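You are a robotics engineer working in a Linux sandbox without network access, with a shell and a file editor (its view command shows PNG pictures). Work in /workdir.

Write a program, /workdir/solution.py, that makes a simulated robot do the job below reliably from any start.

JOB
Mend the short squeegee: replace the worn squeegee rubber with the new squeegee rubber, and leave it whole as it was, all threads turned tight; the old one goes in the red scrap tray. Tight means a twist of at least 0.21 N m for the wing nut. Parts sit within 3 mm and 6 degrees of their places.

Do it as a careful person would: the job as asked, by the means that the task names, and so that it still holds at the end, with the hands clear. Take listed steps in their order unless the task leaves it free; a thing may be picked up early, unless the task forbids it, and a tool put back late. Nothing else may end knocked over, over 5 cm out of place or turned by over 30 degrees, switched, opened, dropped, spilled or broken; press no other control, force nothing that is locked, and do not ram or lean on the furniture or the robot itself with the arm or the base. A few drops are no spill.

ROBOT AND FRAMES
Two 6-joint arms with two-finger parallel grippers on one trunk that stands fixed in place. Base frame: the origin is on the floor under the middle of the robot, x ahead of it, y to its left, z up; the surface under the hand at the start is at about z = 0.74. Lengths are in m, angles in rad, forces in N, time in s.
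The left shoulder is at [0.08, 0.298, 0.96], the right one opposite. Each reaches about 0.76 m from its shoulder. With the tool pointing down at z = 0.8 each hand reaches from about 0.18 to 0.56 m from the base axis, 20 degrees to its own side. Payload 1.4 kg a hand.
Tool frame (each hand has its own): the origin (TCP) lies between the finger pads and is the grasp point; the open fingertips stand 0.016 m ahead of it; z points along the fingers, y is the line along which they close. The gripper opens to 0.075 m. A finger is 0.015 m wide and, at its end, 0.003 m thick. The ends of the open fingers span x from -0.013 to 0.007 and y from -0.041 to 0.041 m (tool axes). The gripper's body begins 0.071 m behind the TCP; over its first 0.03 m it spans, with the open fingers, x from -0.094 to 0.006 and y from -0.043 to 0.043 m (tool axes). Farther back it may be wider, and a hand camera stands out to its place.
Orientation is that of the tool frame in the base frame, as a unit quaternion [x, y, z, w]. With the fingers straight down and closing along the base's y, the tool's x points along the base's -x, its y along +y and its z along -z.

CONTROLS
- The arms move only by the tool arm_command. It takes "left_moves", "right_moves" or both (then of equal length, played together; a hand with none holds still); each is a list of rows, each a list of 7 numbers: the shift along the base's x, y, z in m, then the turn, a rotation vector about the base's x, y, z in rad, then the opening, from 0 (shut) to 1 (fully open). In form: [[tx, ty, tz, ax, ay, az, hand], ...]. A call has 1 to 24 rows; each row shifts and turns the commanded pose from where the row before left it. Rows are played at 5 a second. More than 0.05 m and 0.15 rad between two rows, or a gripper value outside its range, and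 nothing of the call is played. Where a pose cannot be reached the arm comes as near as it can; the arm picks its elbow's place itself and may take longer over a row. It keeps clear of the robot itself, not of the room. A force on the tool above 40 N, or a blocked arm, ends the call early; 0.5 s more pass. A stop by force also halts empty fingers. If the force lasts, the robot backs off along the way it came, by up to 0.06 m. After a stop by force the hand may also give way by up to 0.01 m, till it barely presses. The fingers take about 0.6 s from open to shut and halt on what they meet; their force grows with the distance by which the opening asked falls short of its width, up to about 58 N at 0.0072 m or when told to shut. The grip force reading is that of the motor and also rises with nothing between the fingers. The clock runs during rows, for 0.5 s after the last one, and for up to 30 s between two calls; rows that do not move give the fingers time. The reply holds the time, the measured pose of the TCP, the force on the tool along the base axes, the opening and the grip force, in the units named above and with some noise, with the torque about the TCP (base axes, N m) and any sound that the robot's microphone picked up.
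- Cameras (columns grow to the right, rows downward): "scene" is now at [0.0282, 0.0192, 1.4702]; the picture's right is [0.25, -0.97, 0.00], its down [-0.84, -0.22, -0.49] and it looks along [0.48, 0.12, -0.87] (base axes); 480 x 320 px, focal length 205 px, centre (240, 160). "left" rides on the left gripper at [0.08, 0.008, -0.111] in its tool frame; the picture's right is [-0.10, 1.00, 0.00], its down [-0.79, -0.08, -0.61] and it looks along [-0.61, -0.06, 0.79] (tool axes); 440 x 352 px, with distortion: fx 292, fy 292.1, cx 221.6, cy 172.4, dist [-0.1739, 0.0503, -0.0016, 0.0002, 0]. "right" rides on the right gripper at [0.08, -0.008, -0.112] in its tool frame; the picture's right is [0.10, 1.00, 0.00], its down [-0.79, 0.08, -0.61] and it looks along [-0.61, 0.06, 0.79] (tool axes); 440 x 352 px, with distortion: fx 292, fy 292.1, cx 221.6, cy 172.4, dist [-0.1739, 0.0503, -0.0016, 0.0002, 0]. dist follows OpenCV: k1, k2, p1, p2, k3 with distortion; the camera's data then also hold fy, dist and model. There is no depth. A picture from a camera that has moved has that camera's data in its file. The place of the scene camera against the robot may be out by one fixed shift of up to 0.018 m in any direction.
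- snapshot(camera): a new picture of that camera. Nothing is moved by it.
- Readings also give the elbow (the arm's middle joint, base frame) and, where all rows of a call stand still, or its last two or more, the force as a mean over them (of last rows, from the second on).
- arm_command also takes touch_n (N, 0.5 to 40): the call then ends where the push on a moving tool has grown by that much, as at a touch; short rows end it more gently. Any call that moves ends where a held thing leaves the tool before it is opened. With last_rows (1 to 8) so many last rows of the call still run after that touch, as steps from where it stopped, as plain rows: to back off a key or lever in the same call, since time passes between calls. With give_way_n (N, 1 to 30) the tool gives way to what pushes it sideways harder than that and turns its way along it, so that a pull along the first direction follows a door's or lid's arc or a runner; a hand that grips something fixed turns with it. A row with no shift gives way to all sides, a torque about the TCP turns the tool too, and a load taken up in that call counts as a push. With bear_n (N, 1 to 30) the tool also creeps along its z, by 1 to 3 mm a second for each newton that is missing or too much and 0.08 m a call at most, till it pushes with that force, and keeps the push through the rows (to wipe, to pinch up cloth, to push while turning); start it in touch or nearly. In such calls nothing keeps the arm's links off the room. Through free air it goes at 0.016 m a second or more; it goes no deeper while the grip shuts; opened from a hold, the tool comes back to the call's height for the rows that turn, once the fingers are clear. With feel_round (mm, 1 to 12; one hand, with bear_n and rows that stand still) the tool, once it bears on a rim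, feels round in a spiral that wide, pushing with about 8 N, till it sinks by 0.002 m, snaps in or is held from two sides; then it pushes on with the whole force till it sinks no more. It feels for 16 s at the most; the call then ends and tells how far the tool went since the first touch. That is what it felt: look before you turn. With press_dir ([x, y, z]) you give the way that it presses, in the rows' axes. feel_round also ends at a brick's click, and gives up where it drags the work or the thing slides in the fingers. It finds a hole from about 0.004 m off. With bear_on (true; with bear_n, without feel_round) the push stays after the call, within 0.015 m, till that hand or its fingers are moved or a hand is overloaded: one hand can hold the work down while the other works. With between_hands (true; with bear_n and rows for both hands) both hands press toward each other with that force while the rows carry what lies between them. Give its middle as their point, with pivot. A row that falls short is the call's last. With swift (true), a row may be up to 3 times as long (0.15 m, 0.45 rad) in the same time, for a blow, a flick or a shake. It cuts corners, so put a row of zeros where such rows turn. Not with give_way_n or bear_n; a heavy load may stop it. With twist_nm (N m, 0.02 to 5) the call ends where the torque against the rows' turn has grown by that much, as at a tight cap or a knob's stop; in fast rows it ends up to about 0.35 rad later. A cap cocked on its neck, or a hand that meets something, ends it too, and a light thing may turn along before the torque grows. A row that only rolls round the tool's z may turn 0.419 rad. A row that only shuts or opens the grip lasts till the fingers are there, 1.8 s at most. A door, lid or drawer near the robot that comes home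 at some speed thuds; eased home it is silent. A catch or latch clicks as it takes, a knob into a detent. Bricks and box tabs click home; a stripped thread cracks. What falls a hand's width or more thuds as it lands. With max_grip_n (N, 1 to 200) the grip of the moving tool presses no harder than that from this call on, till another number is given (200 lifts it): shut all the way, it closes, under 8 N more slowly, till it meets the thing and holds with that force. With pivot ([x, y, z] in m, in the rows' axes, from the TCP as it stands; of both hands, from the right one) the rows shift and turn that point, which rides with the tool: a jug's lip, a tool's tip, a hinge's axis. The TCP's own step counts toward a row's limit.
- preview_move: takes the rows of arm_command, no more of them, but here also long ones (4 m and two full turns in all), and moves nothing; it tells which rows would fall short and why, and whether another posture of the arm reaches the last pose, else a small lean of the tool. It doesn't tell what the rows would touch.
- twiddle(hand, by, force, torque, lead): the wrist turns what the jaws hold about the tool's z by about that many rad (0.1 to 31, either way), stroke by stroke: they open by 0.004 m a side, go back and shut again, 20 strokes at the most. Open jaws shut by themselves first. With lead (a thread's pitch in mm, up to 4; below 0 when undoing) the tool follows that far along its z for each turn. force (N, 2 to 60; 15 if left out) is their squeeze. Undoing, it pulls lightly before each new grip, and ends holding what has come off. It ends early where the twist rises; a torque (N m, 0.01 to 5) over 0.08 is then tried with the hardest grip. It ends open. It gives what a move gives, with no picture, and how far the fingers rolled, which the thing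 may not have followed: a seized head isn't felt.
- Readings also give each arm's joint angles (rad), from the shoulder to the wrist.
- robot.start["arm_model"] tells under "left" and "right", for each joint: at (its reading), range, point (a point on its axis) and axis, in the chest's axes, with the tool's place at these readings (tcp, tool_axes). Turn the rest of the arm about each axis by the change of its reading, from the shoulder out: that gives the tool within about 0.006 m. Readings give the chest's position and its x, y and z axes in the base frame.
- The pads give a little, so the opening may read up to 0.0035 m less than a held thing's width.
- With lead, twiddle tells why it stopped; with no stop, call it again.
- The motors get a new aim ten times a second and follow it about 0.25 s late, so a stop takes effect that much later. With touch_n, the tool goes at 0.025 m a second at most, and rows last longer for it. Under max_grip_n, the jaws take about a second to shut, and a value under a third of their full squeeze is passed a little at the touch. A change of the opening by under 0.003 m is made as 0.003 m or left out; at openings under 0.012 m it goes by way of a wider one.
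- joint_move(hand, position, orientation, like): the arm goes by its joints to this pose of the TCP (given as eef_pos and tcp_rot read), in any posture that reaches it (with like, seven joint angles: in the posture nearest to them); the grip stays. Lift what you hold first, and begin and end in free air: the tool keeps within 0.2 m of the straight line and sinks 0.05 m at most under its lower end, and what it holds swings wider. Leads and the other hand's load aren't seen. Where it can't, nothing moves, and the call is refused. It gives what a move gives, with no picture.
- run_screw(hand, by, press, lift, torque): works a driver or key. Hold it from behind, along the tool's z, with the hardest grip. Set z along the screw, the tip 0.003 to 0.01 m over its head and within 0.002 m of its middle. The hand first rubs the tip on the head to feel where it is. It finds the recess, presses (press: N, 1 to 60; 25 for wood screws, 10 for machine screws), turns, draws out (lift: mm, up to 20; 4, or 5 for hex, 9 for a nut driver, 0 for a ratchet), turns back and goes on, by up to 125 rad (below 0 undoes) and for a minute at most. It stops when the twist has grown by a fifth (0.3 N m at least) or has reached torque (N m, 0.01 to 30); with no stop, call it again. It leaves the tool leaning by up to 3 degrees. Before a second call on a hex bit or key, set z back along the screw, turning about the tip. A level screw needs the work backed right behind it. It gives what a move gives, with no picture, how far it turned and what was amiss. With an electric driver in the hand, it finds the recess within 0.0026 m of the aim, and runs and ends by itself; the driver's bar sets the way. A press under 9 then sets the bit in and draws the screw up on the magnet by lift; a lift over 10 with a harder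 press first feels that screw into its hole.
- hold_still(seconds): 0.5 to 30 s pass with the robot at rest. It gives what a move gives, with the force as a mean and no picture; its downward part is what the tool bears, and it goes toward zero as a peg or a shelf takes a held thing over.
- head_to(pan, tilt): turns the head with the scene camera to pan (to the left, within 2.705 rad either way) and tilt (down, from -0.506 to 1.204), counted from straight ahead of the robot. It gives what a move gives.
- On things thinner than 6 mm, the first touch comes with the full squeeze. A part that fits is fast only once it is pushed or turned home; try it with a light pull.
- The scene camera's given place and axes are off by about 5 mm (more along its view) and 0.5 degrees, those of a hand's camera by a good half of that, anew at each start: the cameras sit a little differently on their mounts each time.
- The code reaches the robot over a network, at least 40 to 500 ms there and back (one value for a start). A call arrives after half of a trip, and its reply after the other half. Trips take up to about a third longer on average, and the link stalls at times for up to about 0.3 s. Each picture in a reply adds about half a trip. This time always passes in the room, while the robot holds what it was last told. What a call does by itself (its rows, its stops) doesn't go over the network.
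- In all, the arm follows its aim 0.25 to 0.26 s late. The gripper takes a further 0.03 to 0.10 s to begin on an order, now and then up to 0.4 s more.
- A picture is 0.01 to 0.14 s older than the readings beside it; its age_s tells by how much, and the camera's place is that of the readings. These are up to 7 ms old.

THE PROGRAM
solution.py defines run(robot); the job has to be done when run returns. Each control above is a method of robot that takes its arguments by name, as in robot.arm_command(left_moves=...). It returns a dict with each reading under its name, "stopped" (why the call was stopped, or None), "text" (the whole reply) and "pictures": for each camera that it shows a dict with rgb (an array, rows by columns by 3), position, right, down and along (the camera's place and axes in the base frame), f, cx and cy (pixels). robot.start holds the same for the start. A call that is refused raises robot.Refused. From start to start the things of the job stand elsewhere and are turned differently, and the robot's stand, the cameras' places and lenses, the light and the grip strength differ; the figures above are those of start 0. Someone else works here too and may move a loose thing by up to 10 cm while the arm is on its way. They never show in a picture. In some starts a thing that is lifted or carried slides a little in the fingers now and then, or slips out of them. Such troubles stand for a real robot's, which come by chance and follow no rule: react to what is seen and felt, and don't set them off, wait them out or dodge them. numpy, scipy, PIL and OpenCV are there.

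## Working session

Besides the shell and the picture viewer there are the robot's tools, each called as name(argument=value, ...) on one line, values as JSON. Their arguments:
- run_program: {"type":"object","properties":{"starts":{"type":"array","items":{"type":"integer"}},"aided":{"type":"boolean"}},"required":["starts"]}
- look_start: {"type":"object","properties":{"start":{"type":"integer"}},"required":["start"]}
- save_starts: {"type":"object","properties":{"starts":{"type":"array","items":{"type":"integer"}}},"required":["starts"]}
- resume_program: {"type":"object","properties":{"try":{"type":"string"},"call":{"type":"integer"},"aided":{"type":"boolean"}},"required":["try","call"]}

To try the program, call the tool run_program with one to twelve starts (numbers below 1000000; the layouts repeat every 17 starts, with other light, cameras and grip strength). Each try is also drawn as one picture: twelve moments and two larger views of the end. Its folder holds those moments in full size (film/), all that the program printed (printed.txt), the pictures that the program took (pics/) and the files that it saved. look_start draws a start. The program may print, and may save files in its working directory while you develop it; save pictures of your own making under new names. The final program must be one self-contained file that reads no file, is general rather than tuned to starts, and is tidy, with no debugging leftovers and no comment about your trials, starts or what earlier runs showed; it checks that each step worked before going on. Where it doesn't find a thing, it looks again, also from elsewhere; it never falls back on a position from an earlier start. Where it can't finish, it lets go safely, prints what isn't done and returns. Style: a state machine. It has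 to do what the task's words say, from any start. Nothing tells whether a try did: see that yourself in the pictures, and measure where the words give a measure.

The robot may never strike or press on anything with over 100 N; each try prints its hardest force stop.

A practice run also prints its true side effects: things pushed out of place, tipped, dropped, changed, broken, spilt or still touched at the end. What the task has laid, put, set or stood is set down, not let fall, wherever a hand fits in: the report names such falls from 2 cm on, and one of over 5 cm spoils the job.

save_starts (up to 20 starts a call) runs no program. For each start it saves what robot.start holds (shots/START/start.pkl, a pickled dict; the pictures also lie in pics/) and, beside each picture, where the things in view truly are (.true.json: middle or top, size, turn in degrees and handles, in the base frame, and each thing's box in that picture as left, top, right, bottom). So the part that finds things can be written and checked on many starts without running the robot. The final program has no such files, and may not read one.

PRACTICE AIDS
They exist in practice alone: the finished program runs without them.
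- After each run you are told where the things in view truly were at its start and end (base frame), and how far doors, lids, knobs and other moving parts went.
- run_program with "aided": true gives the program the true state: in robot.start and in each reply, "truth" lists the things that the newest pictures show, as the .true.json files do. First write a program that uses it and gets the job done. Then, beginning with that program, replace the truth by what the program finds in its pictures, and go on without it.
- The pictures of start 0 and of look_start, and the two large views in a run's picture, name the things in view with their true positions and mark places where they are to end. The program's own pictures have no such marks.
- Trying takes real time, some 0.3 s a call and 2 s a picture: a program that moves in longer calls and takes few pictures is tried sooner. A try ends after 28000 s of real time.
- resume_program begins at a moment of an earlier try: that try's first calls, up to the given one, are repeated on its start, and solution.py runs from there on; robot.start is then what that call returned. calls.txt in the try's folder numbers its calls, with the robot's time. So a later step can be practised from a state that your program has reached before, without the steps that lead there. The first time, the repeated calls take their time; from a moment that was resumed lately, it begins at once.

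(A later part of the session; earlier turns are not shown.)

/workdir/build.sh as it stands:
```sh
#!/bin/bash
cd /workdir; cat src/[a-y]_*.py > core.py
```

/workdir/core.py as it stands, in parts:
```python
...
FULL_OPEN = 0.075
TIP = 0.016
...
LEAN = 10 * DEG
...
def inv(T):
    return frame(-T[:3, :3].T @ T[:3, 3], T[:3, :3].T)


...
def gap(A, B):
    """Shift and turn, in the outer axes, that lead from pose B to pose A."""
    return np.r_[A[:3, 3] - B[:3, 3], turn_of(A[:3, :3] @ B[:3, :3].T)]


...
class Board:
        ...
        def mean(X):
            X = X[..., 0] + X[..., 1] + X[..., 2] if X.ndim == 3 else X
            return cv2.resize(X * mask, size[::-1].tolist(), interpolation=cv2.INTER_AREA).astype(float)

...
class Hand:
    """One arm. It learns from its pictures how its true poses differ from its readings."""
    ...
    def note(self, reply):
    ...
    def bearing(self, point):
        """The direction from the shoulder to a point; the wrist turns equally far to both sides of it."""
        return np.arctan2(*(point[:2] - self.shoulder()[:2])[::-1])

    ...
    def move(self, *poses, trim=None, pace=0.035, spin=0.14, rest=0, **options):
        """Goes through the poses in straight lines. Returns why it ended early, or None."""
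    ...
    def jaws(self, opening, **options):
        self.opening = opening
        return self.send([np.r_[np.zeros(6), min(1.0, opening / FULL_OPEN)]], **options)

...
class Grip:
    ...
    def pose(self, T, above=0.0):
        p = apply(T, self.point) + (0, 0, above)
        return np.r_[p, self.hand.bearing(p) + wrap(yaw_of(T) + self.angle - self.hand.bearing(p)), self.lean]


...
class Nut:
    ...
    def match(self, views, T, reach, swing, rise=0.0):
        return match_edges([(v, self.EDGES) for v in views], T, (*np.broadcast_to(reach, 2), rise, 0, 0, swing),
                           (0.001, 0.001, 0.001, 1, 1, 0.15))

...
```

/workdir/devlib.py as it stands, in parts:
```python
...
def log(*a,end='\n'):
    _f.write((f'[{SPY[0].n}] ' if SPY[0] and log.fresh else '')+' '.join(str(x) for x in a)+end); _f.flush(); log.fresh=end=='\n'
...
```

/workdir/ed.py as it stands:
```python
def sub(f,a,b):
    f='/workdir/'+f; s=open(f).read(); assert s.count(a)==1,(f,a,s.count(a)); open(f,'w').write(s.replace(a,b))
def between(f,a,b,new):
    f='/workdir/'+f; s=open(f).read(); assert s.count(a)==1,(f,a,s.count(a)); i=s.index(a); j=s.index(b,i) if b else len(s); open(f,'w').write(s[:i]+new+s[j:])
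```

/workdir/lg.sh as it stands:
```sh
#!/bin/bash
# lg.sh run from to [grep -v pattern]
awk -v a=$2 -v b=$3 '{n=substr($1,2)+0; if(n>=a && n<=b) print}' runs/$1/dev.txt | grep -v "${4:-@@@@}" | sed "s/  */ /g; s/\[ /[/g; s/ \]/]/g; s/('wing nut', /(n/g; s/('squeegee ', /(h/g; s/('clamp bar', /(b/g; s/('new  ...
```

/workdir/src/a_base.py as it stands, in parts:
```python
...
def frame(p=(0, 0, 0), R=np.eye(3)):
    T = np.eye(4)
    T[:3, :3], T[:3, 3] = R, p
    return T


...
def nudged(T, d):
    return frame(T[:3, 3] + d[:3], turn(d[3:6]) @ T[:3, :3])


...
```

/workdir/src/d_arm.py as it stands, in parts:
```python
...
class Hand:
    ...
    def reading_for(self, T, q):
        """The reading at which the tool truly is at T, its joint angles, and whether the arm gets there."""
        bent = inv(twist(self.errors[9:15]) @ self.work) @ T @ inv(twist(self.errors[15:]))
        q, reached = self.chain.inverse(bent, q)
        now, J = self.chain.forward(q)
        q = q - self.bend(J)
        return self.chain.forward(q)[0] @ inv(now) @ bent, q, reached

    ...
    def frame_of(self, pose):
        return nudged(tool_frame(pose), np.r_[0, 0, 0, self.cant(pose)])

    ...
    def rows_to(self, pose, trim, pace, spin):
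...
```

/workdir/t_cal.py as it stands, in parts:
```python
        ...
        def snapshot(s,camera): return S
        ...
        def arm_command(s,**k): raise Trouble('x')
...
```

View /workdir/my/m1.png

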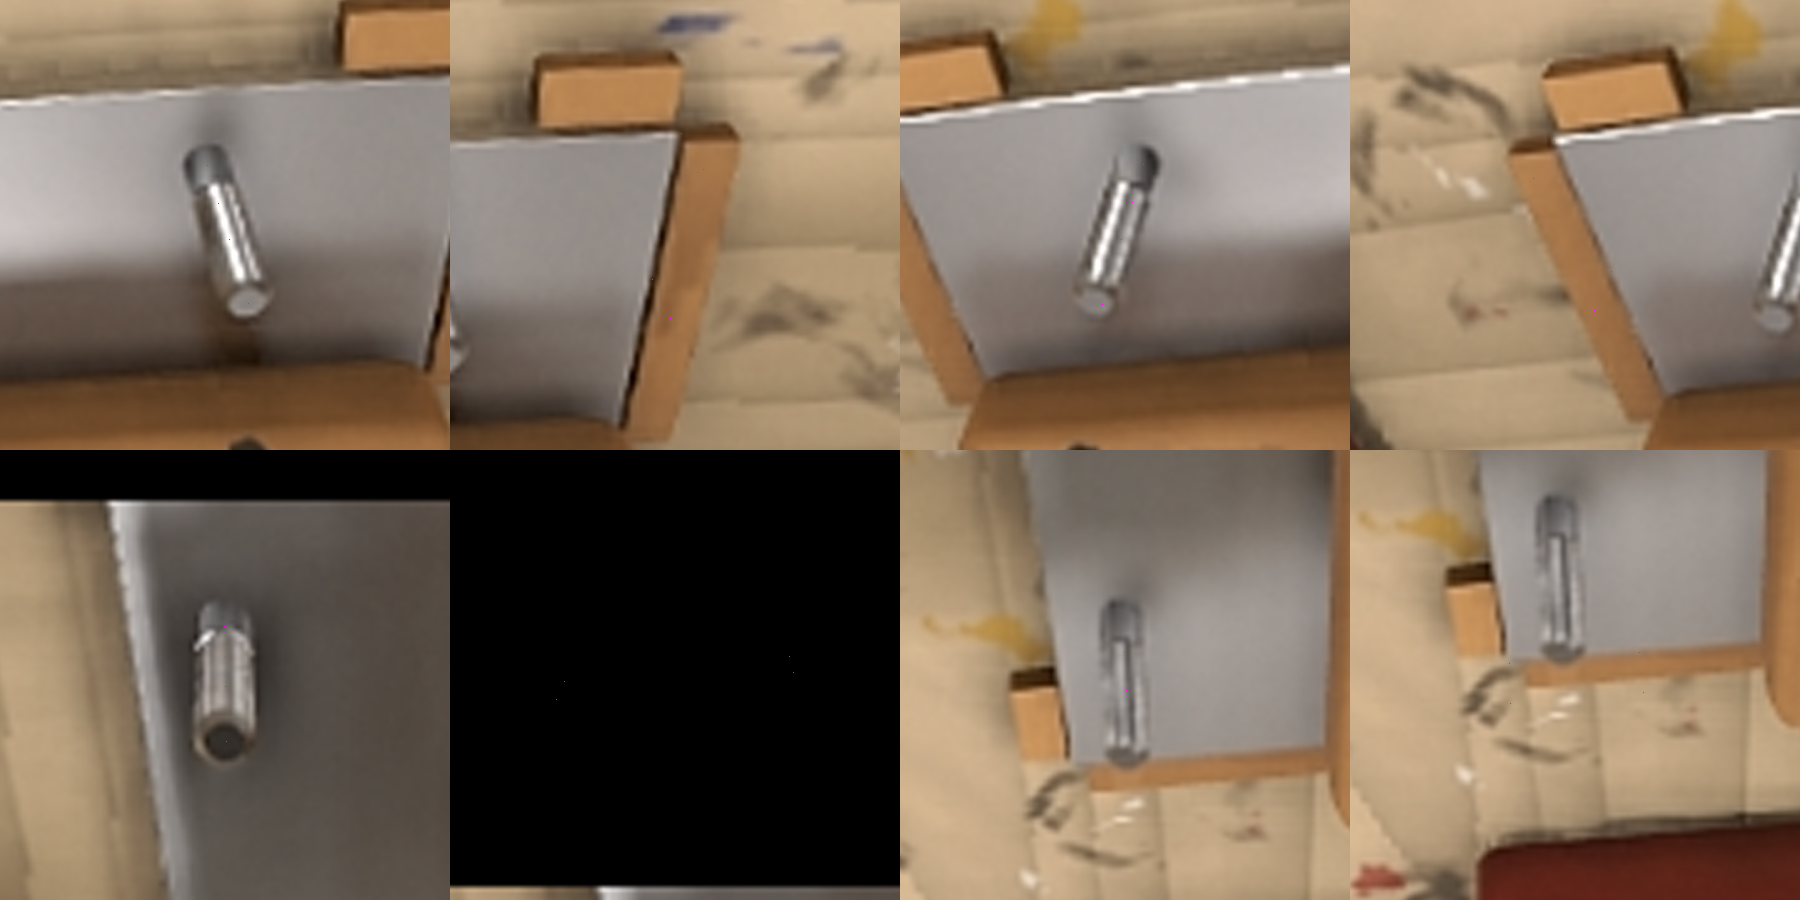

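```bash
cd /workdir && W=300 ./lg.sh 025_start6 526 760 "follow"
```

```text
[528] look l [2.66 17.21 36.11] miss [-2.44 -1.32 -7.04 0.18 0.21 -0.23] F [-0.2 0.5 -2.8] w 0.032 [(new[443,60,759],-90,0),(b[456,60,768],-90,0),(h[479,60,767],-90,0)]
[528] clamp bar True [0.42 0.06 -0.28 0.26 -0.37 -0.24]
[528] === STATE fit_nut -1 clock 1000.4 pics 89 real 1176
[531] look l [3.77 -45.08 78.07] miss [-3.77 0.08 -8.07 0.6 -0.36 0.97] F [1.2 -0.3 1.1] w 0.0745 [(n[380,119,758],-30,0)]
[533] look l [5.42 -43.8 80.44] miss [-5.42 -1.2 -10.44 -1.01 0.52 -0.45] F [-7.5 5. -0.7] w 0.0745 [(n[380,119,758],-30,0),(n[381,0,758],-44,0)]
[533] studs (-1,): [-0.14 -0.24] -0.00 fit 0.62
[536] look l [-73.25 -59.85 50.7] miss [-1.46 -0.6 -10.7 -0.35 -0.43 0.94] F [-0.7 -0.8 1.7] w 0.0303 [(n[380,119,758],-30,0),(n[381,0,758],-44,0)]
[538] look l [-73.66 -59.6 27.] miss [-0.93 -0.79 -2. -0.25 -0.22 -0.28] F [0. -0.04 1.84] w 0.0303 [(n[380,119,758],-30,0),(n[381,0,758],-44,0)]
[540] look l [-74.74 -60.15 3.11] miss [-0.05 -0.21 -0.11 -0.35 -0.23 0.52] F [-0.41 1. 2.13] w 0.0303 [(n[380,119,758],-30,0),(n[381,0,758],-44,0)]
[542] look l [-74.76 -60.39 3.01] miss [-0.03 0.03 -0.01 -0.41 -0.13 0.55] F [-0.01 0.4 3.17] w 0.0116 [(n[380,119,758],-30,0),(n[381,0,759],-44,0)]
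[542] take [-0.01 0.01 -0. 0. 0. 0.] 0.15641082147633809
[553] look l [1.33 -47.17 61.53] miss [-1.41 1.87 -11.52 -0.35 -0.45 0.23] F [-0.93 0.25 2.11] w 0.0116 [(n[380,119,758],-30,0),(n[457,13,817],-36,1)]
[553] over studs [1.38 -1.86 58.52 -0. 0.61 -35.58] [-0.93 0.25 2.11]
[555] look l [-0.95 -44.72 47.05] miss [0.88 -0.58 -0.04 -0.47 -0.65 0.15] F [-0.36 -0.12 1.83] w 0.0116 [(n[380,119,758],-30,0),(n[454,15,802],-36,1)]
[555] over studs [-0.92 0.59 44.05 0.05 0.84 -35.5] [-0.36 -0.12 1.83]
[557] look l [-1.08 -44.1 40.02] miss [1. -1.2 3.49 -0.35 -0.47 0.11] F [2.47 -2.13 0.32] w 0.0116 [(n[380,119,758],-30,0),(n[454,16,795],-36,1)]
[557] over studs [-1.03 1.21 37.01 -0.01 0.63 -35.46] [2.47 -2.13 0.32]
[559] look l [0.7 -45.22 40.95] miss [-0.78 -0.08 -0.44 -0.09 -0.15 0.08] F [-0.43 -0.4 -0.38] w 0.0116 [(n[380,119,758],-30,0),(n[456,15,796],-36,0)]
[559] over studs [0.76 0.07 37.94 -0.16 0.23 -35.43] [-0.43 -0.4 -0.38]
[563] short of seat 0.0011183731220675633 [-7.3 5.22 -1.63]
[565] === STATE tighten_nut -1 clock 1058.0 pics 99 real 1236
[570] look l [2.86 -46.77 58.5] miss [-3. 1.53 -7.5 0.88 0.52 0.96] F [-2.4 0.4 -1.9] w 0.0428 [(n[380,119,758],-30,0),(n[455,15,787],-36,0)]
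[574] look l [6.59 -43.05 60.01] miss [-6.73 -2.19 -9.01 -0.03 1.63 -1.08] F [2.73 -1.99 -0.21] w 0.0428 [(n[380,119,758],-30,0),(n[455,15,787],-36,0)]
[574] nut -1: [-0.42 -44.87 29.16] -35 fit 0.49 drag [0.06 0.05 0.05]
[577] look l [0.68 -44.47 53.88] miss [-1.1 -0.4 -12.71 0.48 0.33 0.78] F [1.6 -1.1 0.9] w 0.0428 [(n[380,119,758],-30,0),(n[455,15,787],-36,0)]
[582] stroke 0 [-1.3 -0.1 -3.6] [-2.1 0.4 -0.3] 4 trim [-1.8 1.6 -9.5 -0. -0.5 1.] F -0.5 w 0.0122 F [1.7 -1.8 0.4] tw 0.08 z 3.8
[590] stroke 1 [2. -0.1 -1.4] [-1.4 1.2 -0.1] 2 trim [-1.4 2.8 -10.7 0.7 -0.5 1.3] F 0.0 w 0.0119 F [-2.9 0.6 -0.8] tw 0.10 z 3.4
[596] stroke 2 [0.6 -0.7 -1.3] [0.6 -0.7 -1.3] 0 trim [-1.4 2.8 -10.7 0.7 -0.5 1.3] F -0.1 w 0.0116 F [-4.5 1.7 3.2] tw 0.13 z 6.0
[602] stroke 3 [1.4 -0.8 -1.3] [1.4 -0.8 -1.3] 0 trim [-1.4 2.8 -10.7 0.7 -0.5 1.3] F -2.0 w 0.0116 F [-1.9 -0.6 0.7] tw 0.10 z 4.6
[608] stroke 4 [0.4 -1.3 -1.1] [0.4 -1.3 -1.1] 0 trim [-1.4 2.8 -10.7 0.7 -0.5 1.3] F -2.3 w 0.0116 F [5.5 -6.5 1.1] tw 0.07 z 3.9
[615] stroke 5 [-0.4 0.8 -1.3] [-0.8 0.6 0.6] 1 trim [-1.6 3.4 -11.8 1. -0.4 1.2] F -3.0 w 0.0116 F [-7.3 2.2 -2.] tw 0.11 z 4.3
[621] stroke 6 [0.7 -1.5 -0.2] [0.7 -1.5 -0.2] 0 trim [-1.6 3.4 -11.8 1. -0.4 1.2] F -2.4 w 0.0116 F [5.3 -5.6 3.4] tw 0.13 z 4.3
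[627] stroke 7 [1.1 -1.5 -0.] [1.1 -1.5 -0.] 0 trim [-1.6 3.4 -11.8 1. -0.4 1.2] F -3.1 STOP stopped in row 10 (left hand): the held thing left the tool; the commanded pose is now the measured one clock: 1213.5 left_eef_pos: [0.4557,0.0052,0.7959] left_tcp_rot: [0.362,0.927,-0.048,0.086] left_ft_for
[636] look l [-1.73 -44.5 45.48] miss [1.31 -0.37 2.16 -0.1 -0.24 -0.19] F [-3.5 1.6 -0.3] w 0.0435 [(n[380,119,758],-30,0),(n[450,15,789],-43,2)]
[640] look l [3.28 -41.09 47.22] miss [-3.7 -3.79 0.42 -1.15 1.26 -2.11] F [0.02 0.47 -0.59] w 0.0435 [(n[380,119,758],-30,0),(n[450,15,789],-43,2)]
[640] nut -1: [-2.13 -44.6 27.91] -42 fit 0.28 drag [0.17 0.2 0.16]
[643] look l [-3.82 -42.24 41.26] miss [1.68 -2.35 -1.35 -0.61 0.12 -0.31] F [2. -2.2 0.2] w 0.0435 [(n[380,119,758],-30,0),(n[450,15,789],-43,2)]
[644] stroke 0 [-0.3 -1.6 -0.1] [-0.3 -1.6 -0.1] 0 trim [2.5 -0.6 -0.3 -0.2 -0.6 0.] F 10.5 w 0.0116 F [3.4 -3. 7.2] tw -0.04 z 1.1
[651] stroke 1 [-4.7 -0.1 -3.2] [-1.1 -0.8 0.9] 1 trim [-0.8 -0.7 -2.9 -0.4 0.3 -0.8] F 7.0 w 0.0116 F [-5.7 4.7 7.3] tw -0.08 z 1.1
[657] stroke 2 [-0.7 -0.9 -0.3] [-0.7 -0.9 -0.3] 0 trim [-0.8 -0.7 -2.9 -0.4 0.3 -0.8] F 9.3 w 0.0116 F [-6.2 5.5 6.] tw -0.10 z 3.3
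[663] stroke 3 [-1.2 -0.4 0.2] [-1.2 -0.4 0.2] 0 trim [-0.8 -0.7 -2.9 -0.4 0.3 -0.8] F 7.7 w 0.0116 F [-5.6 4.9 5.2] tw -0.11 z 3.3
[669] stroke 4 [-0. -1.4 0.1] [-0. -1.4 0.1] 0 trim [-0.8 -0.7 -2.9 -0.4 0.3 -0.8] F 7.0 tighten the wing nuts: the wing nut binds before it is down
[675] === STATE tighten_nut -1 clock 1306.8 pics 105 real 1568
[680] look l [-3.47 -40.46 48.43] miss [1.34 -4.14 2.57 -0.56 -1. -1.27] F [2.1 -3.4 -1.1] w 0.0428 [(n[380,119,758],-30,0),(n[453,14,792],36,2)]
[684] look l [0.73 -41.05 49.65] miss [-2.86 -3.55 1.35 -0.56 0.22 -1.58] F [3.7 -1.93 -1.14] w 0.0428 [(n[380,119,758],-30,0),(n[453,14,792],36,2)]
[684] nut -1: [3.47 -43.89 26.69] 36 fit 0.24 drag [0.15 0.18 0.18]
[687] look l [2.23 -44.1 44.99] miss [1.23 0.2 -6.3 0.45 -0.78 0.06] F [-0.6 0.5 2.4] w 0.0428 [(n[380,119,758],-30,0),(n[453,14,792],36,2)]
[688] stroke 0 [0.8 0.3 -0.9] [0.8 0.3 -0.9] 0 trim [1.6 0.7 -3.9 0.1 -0.3 -0.4] F 7.4 w 0.0116 F [-10.1 1.2 7.] tw 0.27 z 3.1
[694] stroke 1 [-0.2 1.6 -0.5] [-0.2 1.6 -0.5] 0 trim [1.6 0.7 -3.9 0.1 -0.3 -0.4] F 8.3 w 0.0116 F [-10.2 1.8 5.8] tw 0.22 z 3.1
[700] stroke 2 [1.6 0.3 0.5] [1.6 0.3 0.5] 0 trim [1.6 0.7 -3.9 0.1 -0.3 -0.4] F 7.6 w 0.0116 F [-3.7 -2.6 7.9] tw 0.31 z 3.6
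[706] stroke 3 [0.6 0.7 -1.3] [0.6 0.7 -1.3] 0 trim [1.6 0.7 -3.9 0.1 -0.3 -0.4] F 8.0 w 0.0116 F [-4. -1.9 9.9] tw 0.23 z 3.8
[712] stroke 4 [0.4 1.3 -0.4] [0.4 1.3 -0.4] 0 trim [1.6 0.7 -3.9 0.1 -0.3 -0.4] F 9.5 w 0.0116 F [-5.3 -1.5 7.] tw 0.25 z 4.6
[720] look l [2.79 -45.12 44.83] miss [0.68 1.22 1.67 0.1 -0.26 0.26] F [8. -5.3 -1.8] w 0.0428 [(n[380,119,758],-30,0),(n[456,13,789],-109,2)]
[724] look l [7.38 -54.53 49.36] miss [-3.91 10.64 -2.86 1.66 1.2 -1.26] F [-0.78 -1.47 0.73] w 0.0428 [(n[380,119,758],-30,0),(n[455,14,788],171,2)]
[724] nut -1: [0.58 -47.22 30.05] -108 fit 0.34 drag [0.21 0.24 0.19]
[727] look l [-1.76 -47.29 44.5] miss [2.34 0.07 -2.45 -0.55 0.14 -1.06] F [2.8 -3. 0.1] w 0.0428 [(n[380,119,758],-30,0),(n[455,14,788],169,2)]
[732] stroke 0 [-0.3 -0.3 -1.8] [-0.4 0.2 0.4] 4 trim [0.2 0.5 -0.1 -0.8 0.6 -1.4] tighten the wing nuts: the grip missed the hub of the wing nut 0.0313
[736] === STATE tighten_nut -1 clock 1438.4 pics 111 real 1746
[741] look l [0.71 -49.06 54.49] miss [-0.13 1.84 -2.43 0.77 -0.89 0.51] F [-3. 1.9 -0.9] w 0.0432 [(n[380,119,758],-30,0),(n[456,13,788],169,2)]
[745] look l [3.57 -44.16 53.39] miss [-2.99 -3.06 -1.34 -0.32 0.19 -1.14] F [6.85 -4.51 -1.44] w 0.0432 [(n[380,119,758],-30,0),(n[456,13,788],169,2)]
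[745] nut -1: [0.77 -46.95 30.03] 170 fit 0.38 drag [0.17 0.17 0.16]
[748] look l [-0.69 -46.9 50.34] miss [1.47 -0.05 -8.31 0.13 -1.18 0.34] F [0.1 -0.1 1.8] w 0.0432 [(n[380,119,758],-30,0),(n[456,13,788],169,2)]
[752] stroke 0 [-0.3 -0.4 -1.8] [-0.6 0.1 1.4] 3 trim [3.1 0.3 -3.7 -0.4 -1.1 -0.4] F 2.9 w 0.0122 F [0.8 -2.7 4.8] tw 0.23 z 3.5
[759] stroke 1 [-1. 1.4 -2.1] [-0.8 0.8 -0.4] 1 trim [2.4 1.3 -5.4 0. -0.8 -0.4] F 6.5 w 0.0119 F [0.5 -1.3 4.3] tw 0.24 z 3.0
```

```bash
cd /workdir && W=300 ./lg.sh 025_start7 670 730 "follow"; echo;  W=300 ./lg.sh 025_start8 705 860 "follow"
```

```text
[670] look l [-7.48 48.75 78.05] miss [7.48 -3.75 -8.05 0.34 -1.89 1.26] F [7.1 -4.9 -1.5] w 0.075 [(n[380,69,758],150,0),(n[455,-35,781],-64,0)]
[672] look l [-0.37 50.46 79.79] miss [0.37 -5.46 -9.79 -1. 0.14 -0.59] F [4.4 -2.9 -0.7] w 0.075 [(n[380,69,758],150,0),(n[455,-35,781],-64,0)]
[672] studs (1,): [0.52 0.73] -0.00 fit 0.62
[675] look l [-81.38 61.04 53.75] miss [5.53 -2.52 -13.75 1.16 -0.56 0.83] F [-0.7 0.9 2.3] w 0.0304 [(n[380,69,758],150,0),(n[455,-35,781],-64,0)]
[675] the wing nut is 61 mm from where it was
[679] look l [-78.35 64.93 53.1] miss [2.48 -6.27 -13.1 -0.58 -0.08 -0.35] F [0.5 -0.5 1.8] w 0.0304 [(n[380,69,758],150,0)]
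[681] look l [-77.05 61.99 27.18] miss [1.43 -3.62 -2.18 -0.41 -0.43 -0.32] F [-1.9 1.44 2.13] w 0.0304 [(n[380,69,758],150,0)]
[683] look l [-74.92 58.06 5.23] miss [-1. 0.61 -2.23 0.15 0.12 1.05] F [-0.45 0.68 2.26] w 0.0304 [(n[380,69,758],150,0)]
[685] look l [-75.63 57.48 4.83] miss [-0.12 1.23 -1.83 0.28 -0.04 0.61] F [-0.51 0.53 2.11] w 0.0304 [(n[380,69,758],150,0)]
[687] look l [-75.03 57.02 3.95] miss [-0.88 1.58 -0.95 0.27 -0.06 -0.24] F [-2.97 2.06 1.44] w 0.0304 [(n[380,69,758],150,0)]
[689] look l [-75.08 56.98 3.91] miss [-0.83 1.62 -0.91 0.28 -0.07 -0.23] F [-1.81 0.92 1.28] w 0.0117 [(n[379,68,759],150,0)]
[689] take [-0.3 0.17 0. 0. 0. 0.] 0.2430279358573582
[700] look l [-2.05 49.78 63.64] miss [4.27 -5. -12.74 -0.64 -0.71 0.16] F [-1.96 1.06 1.52] w 0.0117 [(n[452,60,818],150,1),(n[455,-35,781],-64,0)]
[700] over studs [-4.31 5.06 59.77 0.71 0.79 -29.84] [-1.96 1.06 1.52]
[702] look l [2.28 47.05 50.68] miss [-0.05 -2.27 -2.78 -0.36 -0.23 0.15] F [-2.7 2.04 1.24] w 0.0117 [(n[456,58,805],150,1),(n[455,-35,781],-64,0)]
[702] over studs [0.04 2.31 46.79 0.56 0.24 -29.84] [-2.7 2.04 1.24]
[704] look l [3.16 45.62 46.08] miss [-0.93 -0.84 -1.68 -0.21 -0.03 0.25] F [-0.93 1.14 1.54] w 0.0117 [(n[457,56,800],150,1),(n[455,-35,781],-64,0)]
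[704] over studs [0.94 0.88 42.19 0.47 0.01 -29.93] [-0.93 1.14 1.54]
[706] look l [1.93 44.94 42.99] miss [0.3 -0.16 -1.59 -0.16 0.01 0.27] F [0.85 -0.07 1.6] w 0.0117 [(n[456,55,797],150,1),(n[455,-35,781],-64,0)]
[706] over studs [-0.28 0.2 39.09 0.42 -0.04 -29.96] [0.85 -0.07 1.6]
[710] short of seat 0.001225103049934853 [-6.01 4.08 2.35]
[712] === STATE tighten_nut 1 clock 1241.9 pics 109 real 1524
[717] look l [-5.51 44.2 61.24] miss [6.02 1.53 -10.24 1.59 -0.14 0.66] F [4.3 -1.6 0.] w 0.0428 [(n[454,55,787],150,0),(n[454,-35,781],-64,0)]
[721] look l [-0.36 49.21 61.01] miss [0.87 -3.48 -10.01 -0.06 0.97 -1.27] F [4.56 -2.83 -0.09] w 0.0428 [(n[454,55,787],150,0),(n[454,-35,781],-64,0)]
[721] nut 1: [-0.21 45.32 28.89] -29 fit 0.45 drag [0.01 0.06 0.08]
[724] look l [-7.31 45.59 55.81] miss [7.1 -0.27 -14.92 1.04 -0.41 0.52] F [1.4 -0.6 2.9] w 0.0428 [(n[454,55,787],150,0),(n[454,-35,781],-64,0)]
[730] stroke 0 [2.5 -0.2 -2.1] [-0.2 -0.1 -1.6] 5 trim [6.7 -1.7 -12. 0.3 -1.2 1.2] F -2.8 w 0.0122 F [4.4 -3.5 -5.2] tw 0.05 z 7.5

[705] look l [0.25 45.36 39.39] miss [0.14 0.03 -0.05 -0.18 -0.15 0.02] F [-0.66 0.07 2.16] w 0.0118 [(n[356,105,796],146,0),(n[355,15,781],-67,0)]
[705] over studs [-0.14 -0.02 37.55 0.12 0.21 -33.45] [-0.66 0.07 2.16]
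[709] short of seat 0.001442934185252081 [2.03 -1.66 9.78]
[711] === STATE tighten_nut 1 clock 1193.4 pics 109 real 1507
[716] look l [3.17 41.7 55.05] miss [-2.85 3.74 -4.05 1.28 -0.14 1.38] F [3.4 -3.1 -2.] w 0.0426 [(n[356,105,787],146,0),(n[355,15,781],-67,0)]
[720] look l [4.91 45.9 55.68] miss [-4.59 -0.46 -4.68 0.01 0.6 -0.22] F [0.8 -0.83 -2.06] w 0.0426 [(n[356,105,787],146,0),(n[355,15,781],-67,0)]
[720] nut 1: [0.49 45.27 28.69] -34 fit 0.41 drag [0.02 0.04 0.01]
[723] look l [3.05 43.04 48.05] miss [-2.56 2.22 -7.36 0.63 0.17 1.26] F [-4.1 2.9 0.1] w 0.0426 [(n[356,105,787],146,0),(n[355,15,781],-67,0)]
[725] stroke 0 [-1.3 0.9 -1.5] [-0.6 0.1 -0.3] 1 trim [-1.6 2.3 -7.1 -0.3 -0.5 1.] F 5.8 w 0.012 F [2.3 -3.2 3.7] tw 0.11 z 4.0
[731] stroke 1 [-0.1 0.9 -0.] [-0.1 0.9 -0.] 0 trim [-1.6 2.3 -7.1 -0.3 -0.5 1.] F 2.4 w 0.012 F [0.8 -1. 0.6] tw 0.13 z 3.2
[738] stroke 2 [0.1 1.3 -1.4] [0.7 0.2 1.1] 1 trim [-1.6 3.2 -8.3 0.2 -0.6 1.1] F 3.2 w 0.0115 F [2.1 -2.6 3.6] tw 0.10 z 2.8
[744] stroke 3 [0.4 0. -0.4] [0.4 0. -0.4] 0 trim [-1.6 3.2 -8.3 0.2 -0.6 1.1] F 0.8 w 0.0115 F [-0.3 0.4 0.] tw 0.12 z 3.1
[750] stroke 4 [-0. 1.1 -0.8] [-0. 1.1 -0.8] 0 trim [-1.6 3.2 -8.3 0.2 -0.6 1.1] F 1.3 w 0.0115 F [-4.8 1.4 0.] tw 0.10 z 3.6
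[756] stroke 5 [-0.4 0.8 -1.] [-0.4 0.8 -1.] 0 trim [-1.6 3.2 -8.3 0.2 -0.6 1.1] F -0.4 w 0.0115 F [0.5 -2.2 1.3] tw 0.11 z 4.6
[763] stroke 6 [-1.1 0.9 -1.9] [-0.3 -0.3 0.] 1 trim [-2.3 3.8 -9.8 0.6 -0.8 1.1] F 0.3 w 0.0115 F [-1. -0.4 0.5] tw 0.13 z 3.1
[770] stroke 7 [0.3 0.4 -1.4] [0.4 -0. 0.4] 1 trim [-2.1 4.1 -10.9 0.7 -0.8 1.1] F -0.6 w 0.0115 F [3.2 -2.4 -0.3] tw 0.11 z 3.4
[776] stroke 8 [-0.3 0.1 0.5] [-0.3 0.1 0.5] 0 trim [-2.1 4.1 -10.9 0.7 -0.8 1.1] F -0.4 w 0.0115 F [0.7 -1.8 -0.4] tw 0.07 z 2.7
[784] look l [3.53 40.33 56.06] miss [-3.04 4.93 -9.56 -0.29 0.05 0.39] F [0.3 -0.4 0.2] w 0.0426 [(n[356,105,783],75,0),(n[355,15,781],-67,0)]
[788] look l [6.11 44.43 54.73] miss [-5.62 0.84 -8.23 -1.3 1.17 -1.34] F [3.75 -2.88 -1.96] w 0.0426 [(n[356,105,783],75,0),(n[355,15,781],-67,0)]
[788] nut 1: [0.02 45.54 24.7] -105 fit 0.43 drag [0.06 0.07 0.05]
[791] look l [4.37 45.43 47.99] miss [-4.35 0.1 -11.29 -1.39 1.28 -1.42] F [0. 0.2 1.6] w 0.0426 [(n[356,105,783],75,0),(n[355,15,781],-67,0)]
[793] stroke 0 [-0.5 -0. -2.3] [-0. 0.1 0.7] 1 trim [-2.8 0.5 -10.6 -0.6 0.4 -0.] F -0.9 w 0.012 F [-5.9 2.1 -0.4] tw 0.12 z 3.4
[801] stroke 1 [-0.4 2.9 0.4] [-0.1 -0.3 1.2] 2 trim [-2.4 2.5 -8.4 0.2 -0.9 0.7] F -0.3 w 0.012 F [-0.6 0. -0.3] tw 0.10 z 3.3
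[809] look l [4.28 41.8 55.73] miss [-4.26 3.74 -9.23 0.07 0.23 0.58] F [1.2 -1. -0.6] w 0.043 [(n[356,105,783],-118,0),(n[355,15,781],-67,0)]
[813] look l [5.42 45.78 54.01] miss [-5.4 -0.24 -7.51 -0.84 1.13 -1.15] F [4.11 -2.17 -1.33] w 0.043 [(n[356,105,783],-118,0),(n[355,15,781],-67,0)]
[813] nut 1: [0.47 45.91 24.05] -117 fit 0.40 drag [0.05 0.05 0.05]
[816] look l [2.65 41.68 48.37] miss [-2.17 4.22 -11.87 0.26 0.07 0.41] F [-1.1 1. 3.] w 0.043 [(n[356,105,783],-118,0),(n[355,15,781],-67,0)]
[818] stroke 0 [0.5 0.8 -1.6] [-0.3 0.8 -0.3] 1 trim [-0.6 3.2 -10.9 0.5 -0.8 1.1] F -2.2 10:-0.00 20:0.00 29:0.06 31:0.04 32:0.02 34:0.03 24:0.02 w 0.0118 F [0.58 0.25 -2.89] tw 0.07 z 4.4
[831] stroke 1 [-1. 0.7 -1.9] [0.6 -0.5 0.5] 1 trim [-1.3 3.7 -12. 0.5 -0.8 1.3] F -1.8 34:0.07 30:0.06 31:0.09 28:0.11 26:0.11 27:0.10 4:0.13 w 0.0113 F [0.64 0.38 -4.16] tw 0.18 z 6.6
[843] stroke 2 [-0. -0.1 -0.7] [-0. -0.1 -0.7] 0 trim [-1.3 3.7 -12. 0.5 -0.8 1.3] F -1.6 25:0.02 34:0.01 35:0.04 32:0.05 31:0.06 23:0.08 w 0.0113 F [-0.83 0.25 -2.8] tw 0.13 z 9.3
[857] stroke 3 [-2.4 1.9 -0.1] [-2.1 0.7 1.] 3 trim [-5.5 6.3 -10.1 1. -0.1 0.8] F 0.2 29:0.19 20:0.17 22:0.16 23:0.28 13:0.21 19:0.64 tight
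```

```bash
cd /workdir && cat > t_off.py <<'E'
import re,sys,glob
for r in ('025_start6','025_start7','025_start8','025_start1','025_start12','025_start2'):
    print(r)
    st=''
    out={'l':[], 'r':[]}
    last=None
    for l in open(f'runs/{r}/dev.txt'):
        if '=== STATE' in l: st=l.split()[3]; fresh=True
        m=re.match(r'\[(\d+)\]\s+look (\w)\s+(UNSURE)?\s*\[(.*?)\] miss \[(.*?)\]',l)
        if m:
            p=[float(x) for x in m[4].split()]; e=[float(x) for x in m[5].split()]
            if fresh: out[m[2]].append(f'{st[:9]}@{m[1]}:{e[2]:.0f}'); fresh=False
    for k in out: print('  ',k,' '.join(out[k]))
E
python t_off.py; grep -h STOP runs/025_start{6,7,8}/dev.txt | cut -c1-120
```

```text
025_start6
   l unscrew_n@39:-3 remove_nu@158:-4 unscrew_n@182:-8 remove_nu@294:-7 remove_ba@321:-12 fit_new@380:-11 fit_new@429:-6 fit_new@457:-6 fit_bar@485:-11 fit_nut@531:-8 tighten_n@570:-8 tighten_n@680:3 tighten_n@741:-2 tighten_n@848:4 tighten_n@932:3 tighten_n@1019:0 tighten_n@1113:3 tighten_n@1203:1
   r scrap_old@348:-2
025_start7
   l unscrew_n@39:-4 remove_nu@159:-2 unscrew_n@183:-2 remove_nu@304:-5 remove_ba@329:-9 fit_new@389:-4 fit_bar@435:-6 fit_nut@481:-7 tighten_n@521:-8 fit_nut@670:-8 tighten_n@717:-10 tighten_n@755:-15 tighten_n@764:-10 tighten_n@773:-11 tighten_n@782:-10 tighten_n@791:-12 tighten_n@800:-12 tighten_n@809:-13
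   r scrap_old@356:-3
025_start8
   l fit_new@401:-1 fit_bar@448:-0 fit_nut@497:0 tighten_n@537:4 fit_nut@676:-4 tighten_n@716:-4 tighten_n@879:-12 tighten_n@889:-12 tighten_n@899:-11 tighten_n@909:-11 tighten_n@919:-12 tighten_n@929:-12 tighten_n@939:-12
   r unscrew_n@38:-4 remove_nu@175:2 unscrew_n@201:-5 remove_nu@316:-1 remove_ba@340:-6 scrap_old@368:-6
025_start1
   l fit_new@384:-1 fit_bar@430:0 fit_nut@477:0 tighten_n@516:1 fit_nut@648:1 tighten_n@691:-1 inspect@823:-4
   r unscrew_n@40:-4 remove_nu@162:-2 unscrew_n@186:-2 remove_nu@302:-2 remove_ba@326:-5 scrap_old@352:-6
025_start12
   l unscrew_n@38:-2 remove_nu@151:1 fit_new@384:-3 fit_bar@429:-3 fit_nut@473:-6 fit_nut@651:-5 tighten_n@691:-2 inspect@831:-5
   r unscrew_n@176:-3 remove_nu@293:5 remove_ba@321:0 scrap_old@351:0 tighten_n@512:0
025_start2
   l unscrew_n@39:-2 remove_nu@155:7 unscrew_n@180:4 unscrew_n@226:2 remove_nu@321:8 remove_ba@345:4 fit_new@403:6 fit_bar@455:3 fit_nut@507:6 tighten_n@547:9 fit_nut@676:3 tighten_n@722:4 inspect@852:-1
   r scrap_old@372:-2
[627] stroke 7 [ 1.1 -1.5 -0. ] [ 1.1 -1.5 -0. ] 0 trim [ -1.6   3.4 -11.8   1.   -0.4   1.2] F -3.1 STOP stopped in row
[795] stroke 7 [-0.7  1.   0.9] [-0.7  1.   0.9] 0 trim [ 2.4  1.3 -5.4  0.  -0.8 -0.4] F 7.0 STOP stopped in row 12 (le
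[877] stroke 3 [ 0.2  0.5 -1.1] [ 0.2  0.5 -1.1] 0 trim [ 3.5  1.8  0.2 -0.1 -0.7  0.1] F 10.3 STOP stopped in row 15 (l
[965] stroke 4 [ 0.2 -0.9  0.1] [ 0.2 -0.9  0.1] 0 trim [ 2.2  1.5 -1.   0.3 -0.3 -0.2] F 8.5 STOP stopped in row 14 (le
[1057] stroke 4 [-0.5  0.5 -2.4] [ 1.6 -1.5  0.1] 1 trim [ 1.   4.  -1.6  0.6 -0.2  0. ] F 6.8 STOP stopped in row 15 (l
[1148] stroke 4 [-1.5 -0.1  0.6] [-1.5 -0.1  0.6] 0 trim [ 3.2  2.7  0.1  0.5 -0.5  0.1] F 8.8 STOP stopped in row 15 (l
[1238] stroke 4 [-1.9  2.9 -0.7] [-0.9  0.4  0.4] 3 trim [ 2.8  1.2  0.8 -0.  -0.8  0. ] F 8.0 STOP stopped in row 14 (l
```

```bash
cd /workdir && cat > solution.py <<'E'
import sys; sys.path.insert(0,'/workdir')
from devlib import *
def run(robot):
    h=Hand(robot,'left')
    def mid(tag):
        # mean resting place after approaching from both sides
        out=[]
        for s in (1,-1):
            d=np.r_[0.01,0.01,0.01,0,0,0.1]*s
            h.note(robot.arm_command(left_moves=[np.r_[d,h.opening/FULL_OPEN].tolist(),np.r_[-d/2,h.opening/FULL_OPEN].tolist(),np.r_[-d/2,h.opening/FULL_OPEN].tolist()]+[[0]*6+[h.opening/FULL_OPEN]]*2))
            out.append(gap(h.read,h.aim)*U)
        log(tag,np.mean(out,0),'half',(out[0]-out[1])/2)
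    h.move((0.38,0.15,0.12,0,LEAN),trim=np.zeros(6),rest=2); log(h.reply['text'])
    mid('start'); mid('again')
    for k in range(10):
        robot.arm_command(left_moves=[[0,0,0.00004,0,0,0,1]]*24)
    h.note(robot.arm_command(left_moves=[[0,0,-0.0096,0,0,0,1]]))
    mid('tiny rows')
    b=h.bearing(h.pose[:3])
    def P(a,z=0.12): return (0.38,0.15,z,b+a,LEAN)
    h.move(P(0)); mid('centre')
    for k in range(6):
        h.move(P(-1.5),spin=0.33,rest=1); h.move(P(1.5),spin=0.33,rest=1)
    h.move(P(0)); mid('swings')
    for k in range(8):
        h.jaws(0.012,max_grip_n=22); h.move(P(0,0.112)); h.move(P(0,0.12)); h.jaws(0.043,max_grip_n=200)
    mid('jaws')
    for k in range(6):
        h.move(P(-1.5),spin=0.3,rest=1,twist_nm=0.4); h.move(P(1.5),spin=0.33,rest=1)
    h.move(P(0)); mid('twist swings')
    for k in range(8):
        h.move(P(0,0.1)); robot.snapshot(camera='left'); h.move(P(0,0.12)); robot.hold_still(seconds=0.5)
    mid('snap')
E
```

```text
(no output)
```

run_program(starts=[7], aided=true)

```text
start 7: the program ran to its end; ended at 237 s after 119 calls; force stops 0; side effects: none; picture: runs/027_start7/film.png
truly, at the start (base frame, m): new squeegee rubber middle [0.469, 0.245, 0.761], turned -90.0 degrees; clamp bar middle [0.455, 0.01, 0.768], turned -90.0 degrees; wing nut middle [0.455, 0.055, 0.781], turned -90.0 degrees; wing nut middle [0.455, -0.035, 0.781], turned -90.0 degrees; worn squeegee rubber middle [0.443, 0.01, 0.759], turned -90.0 degrees; red scrap tray top [0.475, -0.23, 0.753], turned -90.0 degrees; squeegee work board middle [0.425, 0.01, 0.748], turned -90.0 degrees; squeegee holder middle [0.479, 0.01, 0.767], turned -90.0 degrees; red scrap tray middle [0.475, -0.23, 0.761], turned -90.0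 degrees; squeegee leaflet middle [0.706, -0.031, 0.873], turned -86.0 degrees
truly, at the end (base frame, m): new squeegee rubber middle [0.469, 0.245, 0.761], turned -90.0 degrees; clamp bar middle [0.455, 0.01, 0.768], turned -90.0 degrees; wing nut middle [0.455, 0.055, 0.781], turned -90.0 degrees; wing nut middle [0.455, -0.035, 0.781], turned -90.0 degrees; worn squeegee rubber middle [0.443, 0.01, 0.759], turned -90.0 degrees; red scrap tray top [0.475, -0.23, 0.753], turned -90.0 degrees; squeegee work board middle [0.425, 0.01, 0.748], turned -90.0 degrees; squeegee holder middle [0.479, 0.01, 0.767], turned -90.0 degrees; red scrap tray middle [0.475, -0.23, 0.761], turned -90.0 degrees; squeegee leaflet middle [0.706, -0.031, 0.873], turned -86.0 degrees
```

```bash
cd /workdir && cat runs/027_start7/dev.txt | cut -c1-200
```

```text
clock: 1.9
left_eef_pos: [0.3767, 0.1467, 0.8874]
left_tcp_rot: [-0.004, 0.997, -0.004, 0.083]
left_ft_force: [-1.0, 0.3, 1.1]
left_mean force: [-0.72, -0.03, 1.29]
left_moment: [-0.05, 0.05, 0.04]
left_width: 0.075
left_gripper_force: 0.2
left_joint angles: [0.428, 0.361, 0.0, 1.752, 0.874, 1.634, 0.431]
left_elbow: [0.163, 0.253, 1.207]
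right_eef_pos: [0.3173, -0.1044, 0.9721]
right_tcp_rot: [-0.005, 1.0, 0.005, 0.002]
right_ft_force: [-0.4, 1.0, 0.5]
right_mean force: [0.08, 0.07, 0.05]
right_moment: [0.0, 0.01, 0.02]
right_width: 0.075
right_gripper_force: 0.0
right_joint angles: [0.574, 0.328, 0.0, 1.473, 1.332, 1.564, 0.564]
right_elbow: [0.148, -0.2429, 1.2098]
left joints allow a turn about the tool's z of: [2.618, -1.571]
chest position: [0.0001, 0.0002, 0.96]
chest axes: [[1.0, 0.0, 0.0], [0.0, 1.0, 0.0], [0.0, 0.0, 1.0]]
head pan, tilt: [-0.072, 0.946]
start [ 0.16 -0.22 -0.77 -0.06  0.25 -0.01] half [ 0.09 -0.07  0.79 -0.    0.23  0.69]
again [-0.57 -0.71 -0.42 -0.06  0.19  0.05] half [-0.65 -0.17  1.24  0.    0.17  0.63]
tiny rows [-0.13  0.44 -8.66 -0.06  0.02  0.05] half [-0.56  0.68  0.09  0.01  0.23  0.52]
centre [ -0.55   0.36 -10.01   0.32  -0.12   0.02] half [-1.09  1.85  0.03  0.27  0.36  0.49]
swings [ -0.33   0.97 -10.01   0.33  -0.01   0.19] half [-0.15  0.83  0.25  0.18  0.03  0.67]
jaws [ -0.1    1.84 -10.42   0.22   0.26   0.13] half [-0.7   0.15  0.54 -0.06  0.2   0.46]
twist swings [  0.08   1.46 -10.66   0.32  -0.06   0.13] half [-0.79  1.64 -0.11  0.23  0.2   0.61]
snap [ -0.8    1.19 -11.47   0.22   0.26   0.18] half [-0.59  0.84  0.49  0.04  0.18  0.64]
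```

```bash
cd /workdir && cat > e1.py <<'E'
from ed import *
between('src/d_arm.py','''    def rows_to(self''','''    def move(self''','''    def rows_to(self, pose, trim, pace, spin):
        """The rows that lead to pose. They are rounded as the robot rounds them, so that aim stays its commanded pose."""
        delta, q, rows, back = pose - self.pose, self.q, [], frame((0, 0, -TIP))
        n = int(np.ceil(max(np.linalg.norm(delta[:3]) / pace, np.linalg.norm(delta[3:]) / spin, 1)))
        last = self.aim @ back
        lag = gap(self.reading_for(nudged(self.frame_of(self.pose), self.trim), q)[0] @ back, last)
        for s in np.arange(1, n + 1) / n:
            aim, q, _ = self.reading_for(nudged(self.frame_of(self.pose + s * delta), self.trim + s * (trim - self.trim)), q)
            step = gap(nudged(aim @ back, -lag * (1 - s)), last)
            parts = int(np.ceil(max(np.linalg.norm(step[:3]) / 0.049, np.linalg.norm(step[3:]) / max(0.148, spin * 1.04), 1)))
            step = np.r_[(step[:3] / parts).round(4), (step[3:] / parts).round(3)]
            rows += [np.r_[step, min(1.0, self.opening / FULL_OPEN)]] * parts
            last = nudged(last, step * parts)
        self.pose, self.trim, self.aim = pose, trim, last @ inv(back)
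        return rows

''')
E
python e1.py && ./build.sh && cat > solution.py <<'E'
import sys; sys.path.insert(0,'/workdir')
from devlib import *
def run(robot):
    h=Hand(robot,'left')
    def mid(tag):
        out=[]
        for s in (1,-1,1,-1):
            d=np.r_[0.01,0.01,0.01,0,0,0.1]*s
            h.note(robot.arm_command(left_moves=[np.r_[d,h.opening/FULL_OPEN].tolist(),np.r_[-d/2,h.opening/FULL_OPEN].tolist(),np.r_[-d/2,h.opening/FULL_OPEN].tolist()]+[[0]*6+[h.opening/FULL_OPEN]]*2))
            out.append(gap(h.read,h.aim)*U)
        log(tag,np.mean(out,0))
    h.move((0.38,0.15,0.12,0,LEAN),trim=np.zeros(6),rest=2)
    mid('start')
    b=h.bearing(h.pose[:3])
    def P(a,z=0.12): return (0.38,0.15,z,b+a,LEAN)
    h.move(P(0)); mid('centre')
    for k in range(12):
        h.move(P(-1.5),spin=0.33,rest=1); h.move(P(1.5,0.1204),spin=0.14,rest=1)
    h.move(P(0)); mid('swings')
    for k in range(6):
        s=(-1)**k
        rows=[[0,0,0.004*s,0,0,0.3*s*(k>1),1]]*5 if k>1 else [[0.003*s,0,0.004*s,0,0,0,1]]*8
        r=robot.arm_command(left_moves=rows,**({'twist_nm':0.02,'swift':True} if k>1 else {'touch_n':0.5})); h.note(r); h.aim=h.read; log(r['stopped'])
        h.note(robot.hold_still(seconds=0.5)); log('  later',gap(h.read,h.aim)*U)
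        mid('  stop')
E
```

```text
(no output)
```

run_program(starts=[7], aided=true)

```text
start 7: the program ran to its end; ended at 190 s after 75 calls; force stops 0; side effects: none; picture: runs/028_start7/film.png
truly, at the start (base frame, m): new squeegee rubber middle [0.469, 0.245, 0.761], turned -90.0 degrees; clamp bar middle [0.455, 0.01, 0.768], turned -90.0 degrees; wing nut middle [0.455, 0.055, 0.781], turned -90.0 degrees; wing nut middle [0.455, -0.035, 0.781], turned -90.0 degrees; worn squeegee rubber middle [0.443, 0.01, 0.759], turned -90.0 degrees; red scrap tray top [0.475, -0.23, 0.753], turned -90.0 degrees; squeegee work board middle [0.425, 0.01, 0.748], turned -90.0 degrees; squeegee holder middle [0.479, 0.01, 0.767], turned -90.0 degrees; red scrap tray middle [0.475, -0.23, 0.761], turned -90.0 degrees; squeegee leaflet middle [0.706, -0.031, 0.873], turned -86.0 degrees
truly, at the end (base frame, m): new squeegee rubber middle [0.469, 0.245, 0.761], turned -90.0 degrees; clamp bar middle [0.455, 0.01, 0.768], turned -90.0 degrees; wing nut middle [0.455, 0.055, 0.781], turned -90.0 degrees; wing nut middle [0.455, -0.035, 0.781], turned -90.0 degrees; worn squeegee rubber middle [0.443, 0.01, 0.759], turned -90.0 degrees; red scrap tray top [0.475, -0.23, 0.753], turned -90.0 degrees; squeegee work board middle [0.425, 0.01, 0.748], turned -90.0 degrees; squeegee holder middle [0.479, 0.01, 0.767], turned -90.0 degrees; red scrap tray middle [0.475, -0.23, 0.761], turned -90.0 degrees; squeegee leaflet middle [0.706, -0.031, 0.873], turned -86.0 degrees
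```

```bash
cd /workdir && cat runs/028_start7/dev.txt | cut -c1-200
```

```text
start [ 0.01 -0.42 -0.36 -0.07  0.13  0.05]
centre [ 0.31  0.59 -0.68  0.23  0.04  0.02]
swings [-0.09  0.63  0.05  0.15  0.01 -0.38]
stopped in row 2 (left hand): the force on the tool changed by as much as was asked; the commanded pose now lies on the row's line, as far along as the tool got
  later [-0.86  0.71 -0.71  0.05  0.22 -0.  ]
  stop [-0.41  0.63 -1.23  0.07  0.13  0.18]
stopped in row 2 (left hand): the force on the tool changed by as much as was asked; the commanded pose now lies on the row's line, as far along as the tool got
  later [-0.2  -0.7   0.1   0.01 -0.01 -0.14]
  stop [ 0.29 -0.63  0.55 -0.09  0.06  0.46]
None
  later [-0.58  0.25  0.2   0.1   0.15  0.94]
  stop [-0.44  0.87  1.12  0.58  0.09  1.6 ]
None
  later [ 0.18  0.05 -0.1  -0.05  0.   -0.81]
  stop [ 1.16 -1.01 -2.4  -0.24  0.03 -1.51]
None
  later [-0.66  0.29  0.1   0.05  0.15  3.05]
  stop [-0.64  2.15  1.58  0.33  0.18  3.58]
None
  later [ 0.39  0.18 -0.3   0.08 -0.03 -1.05]
  stop [-0.17 -1.17 -1.55 -0.17  0.04 -1.6 ]
```

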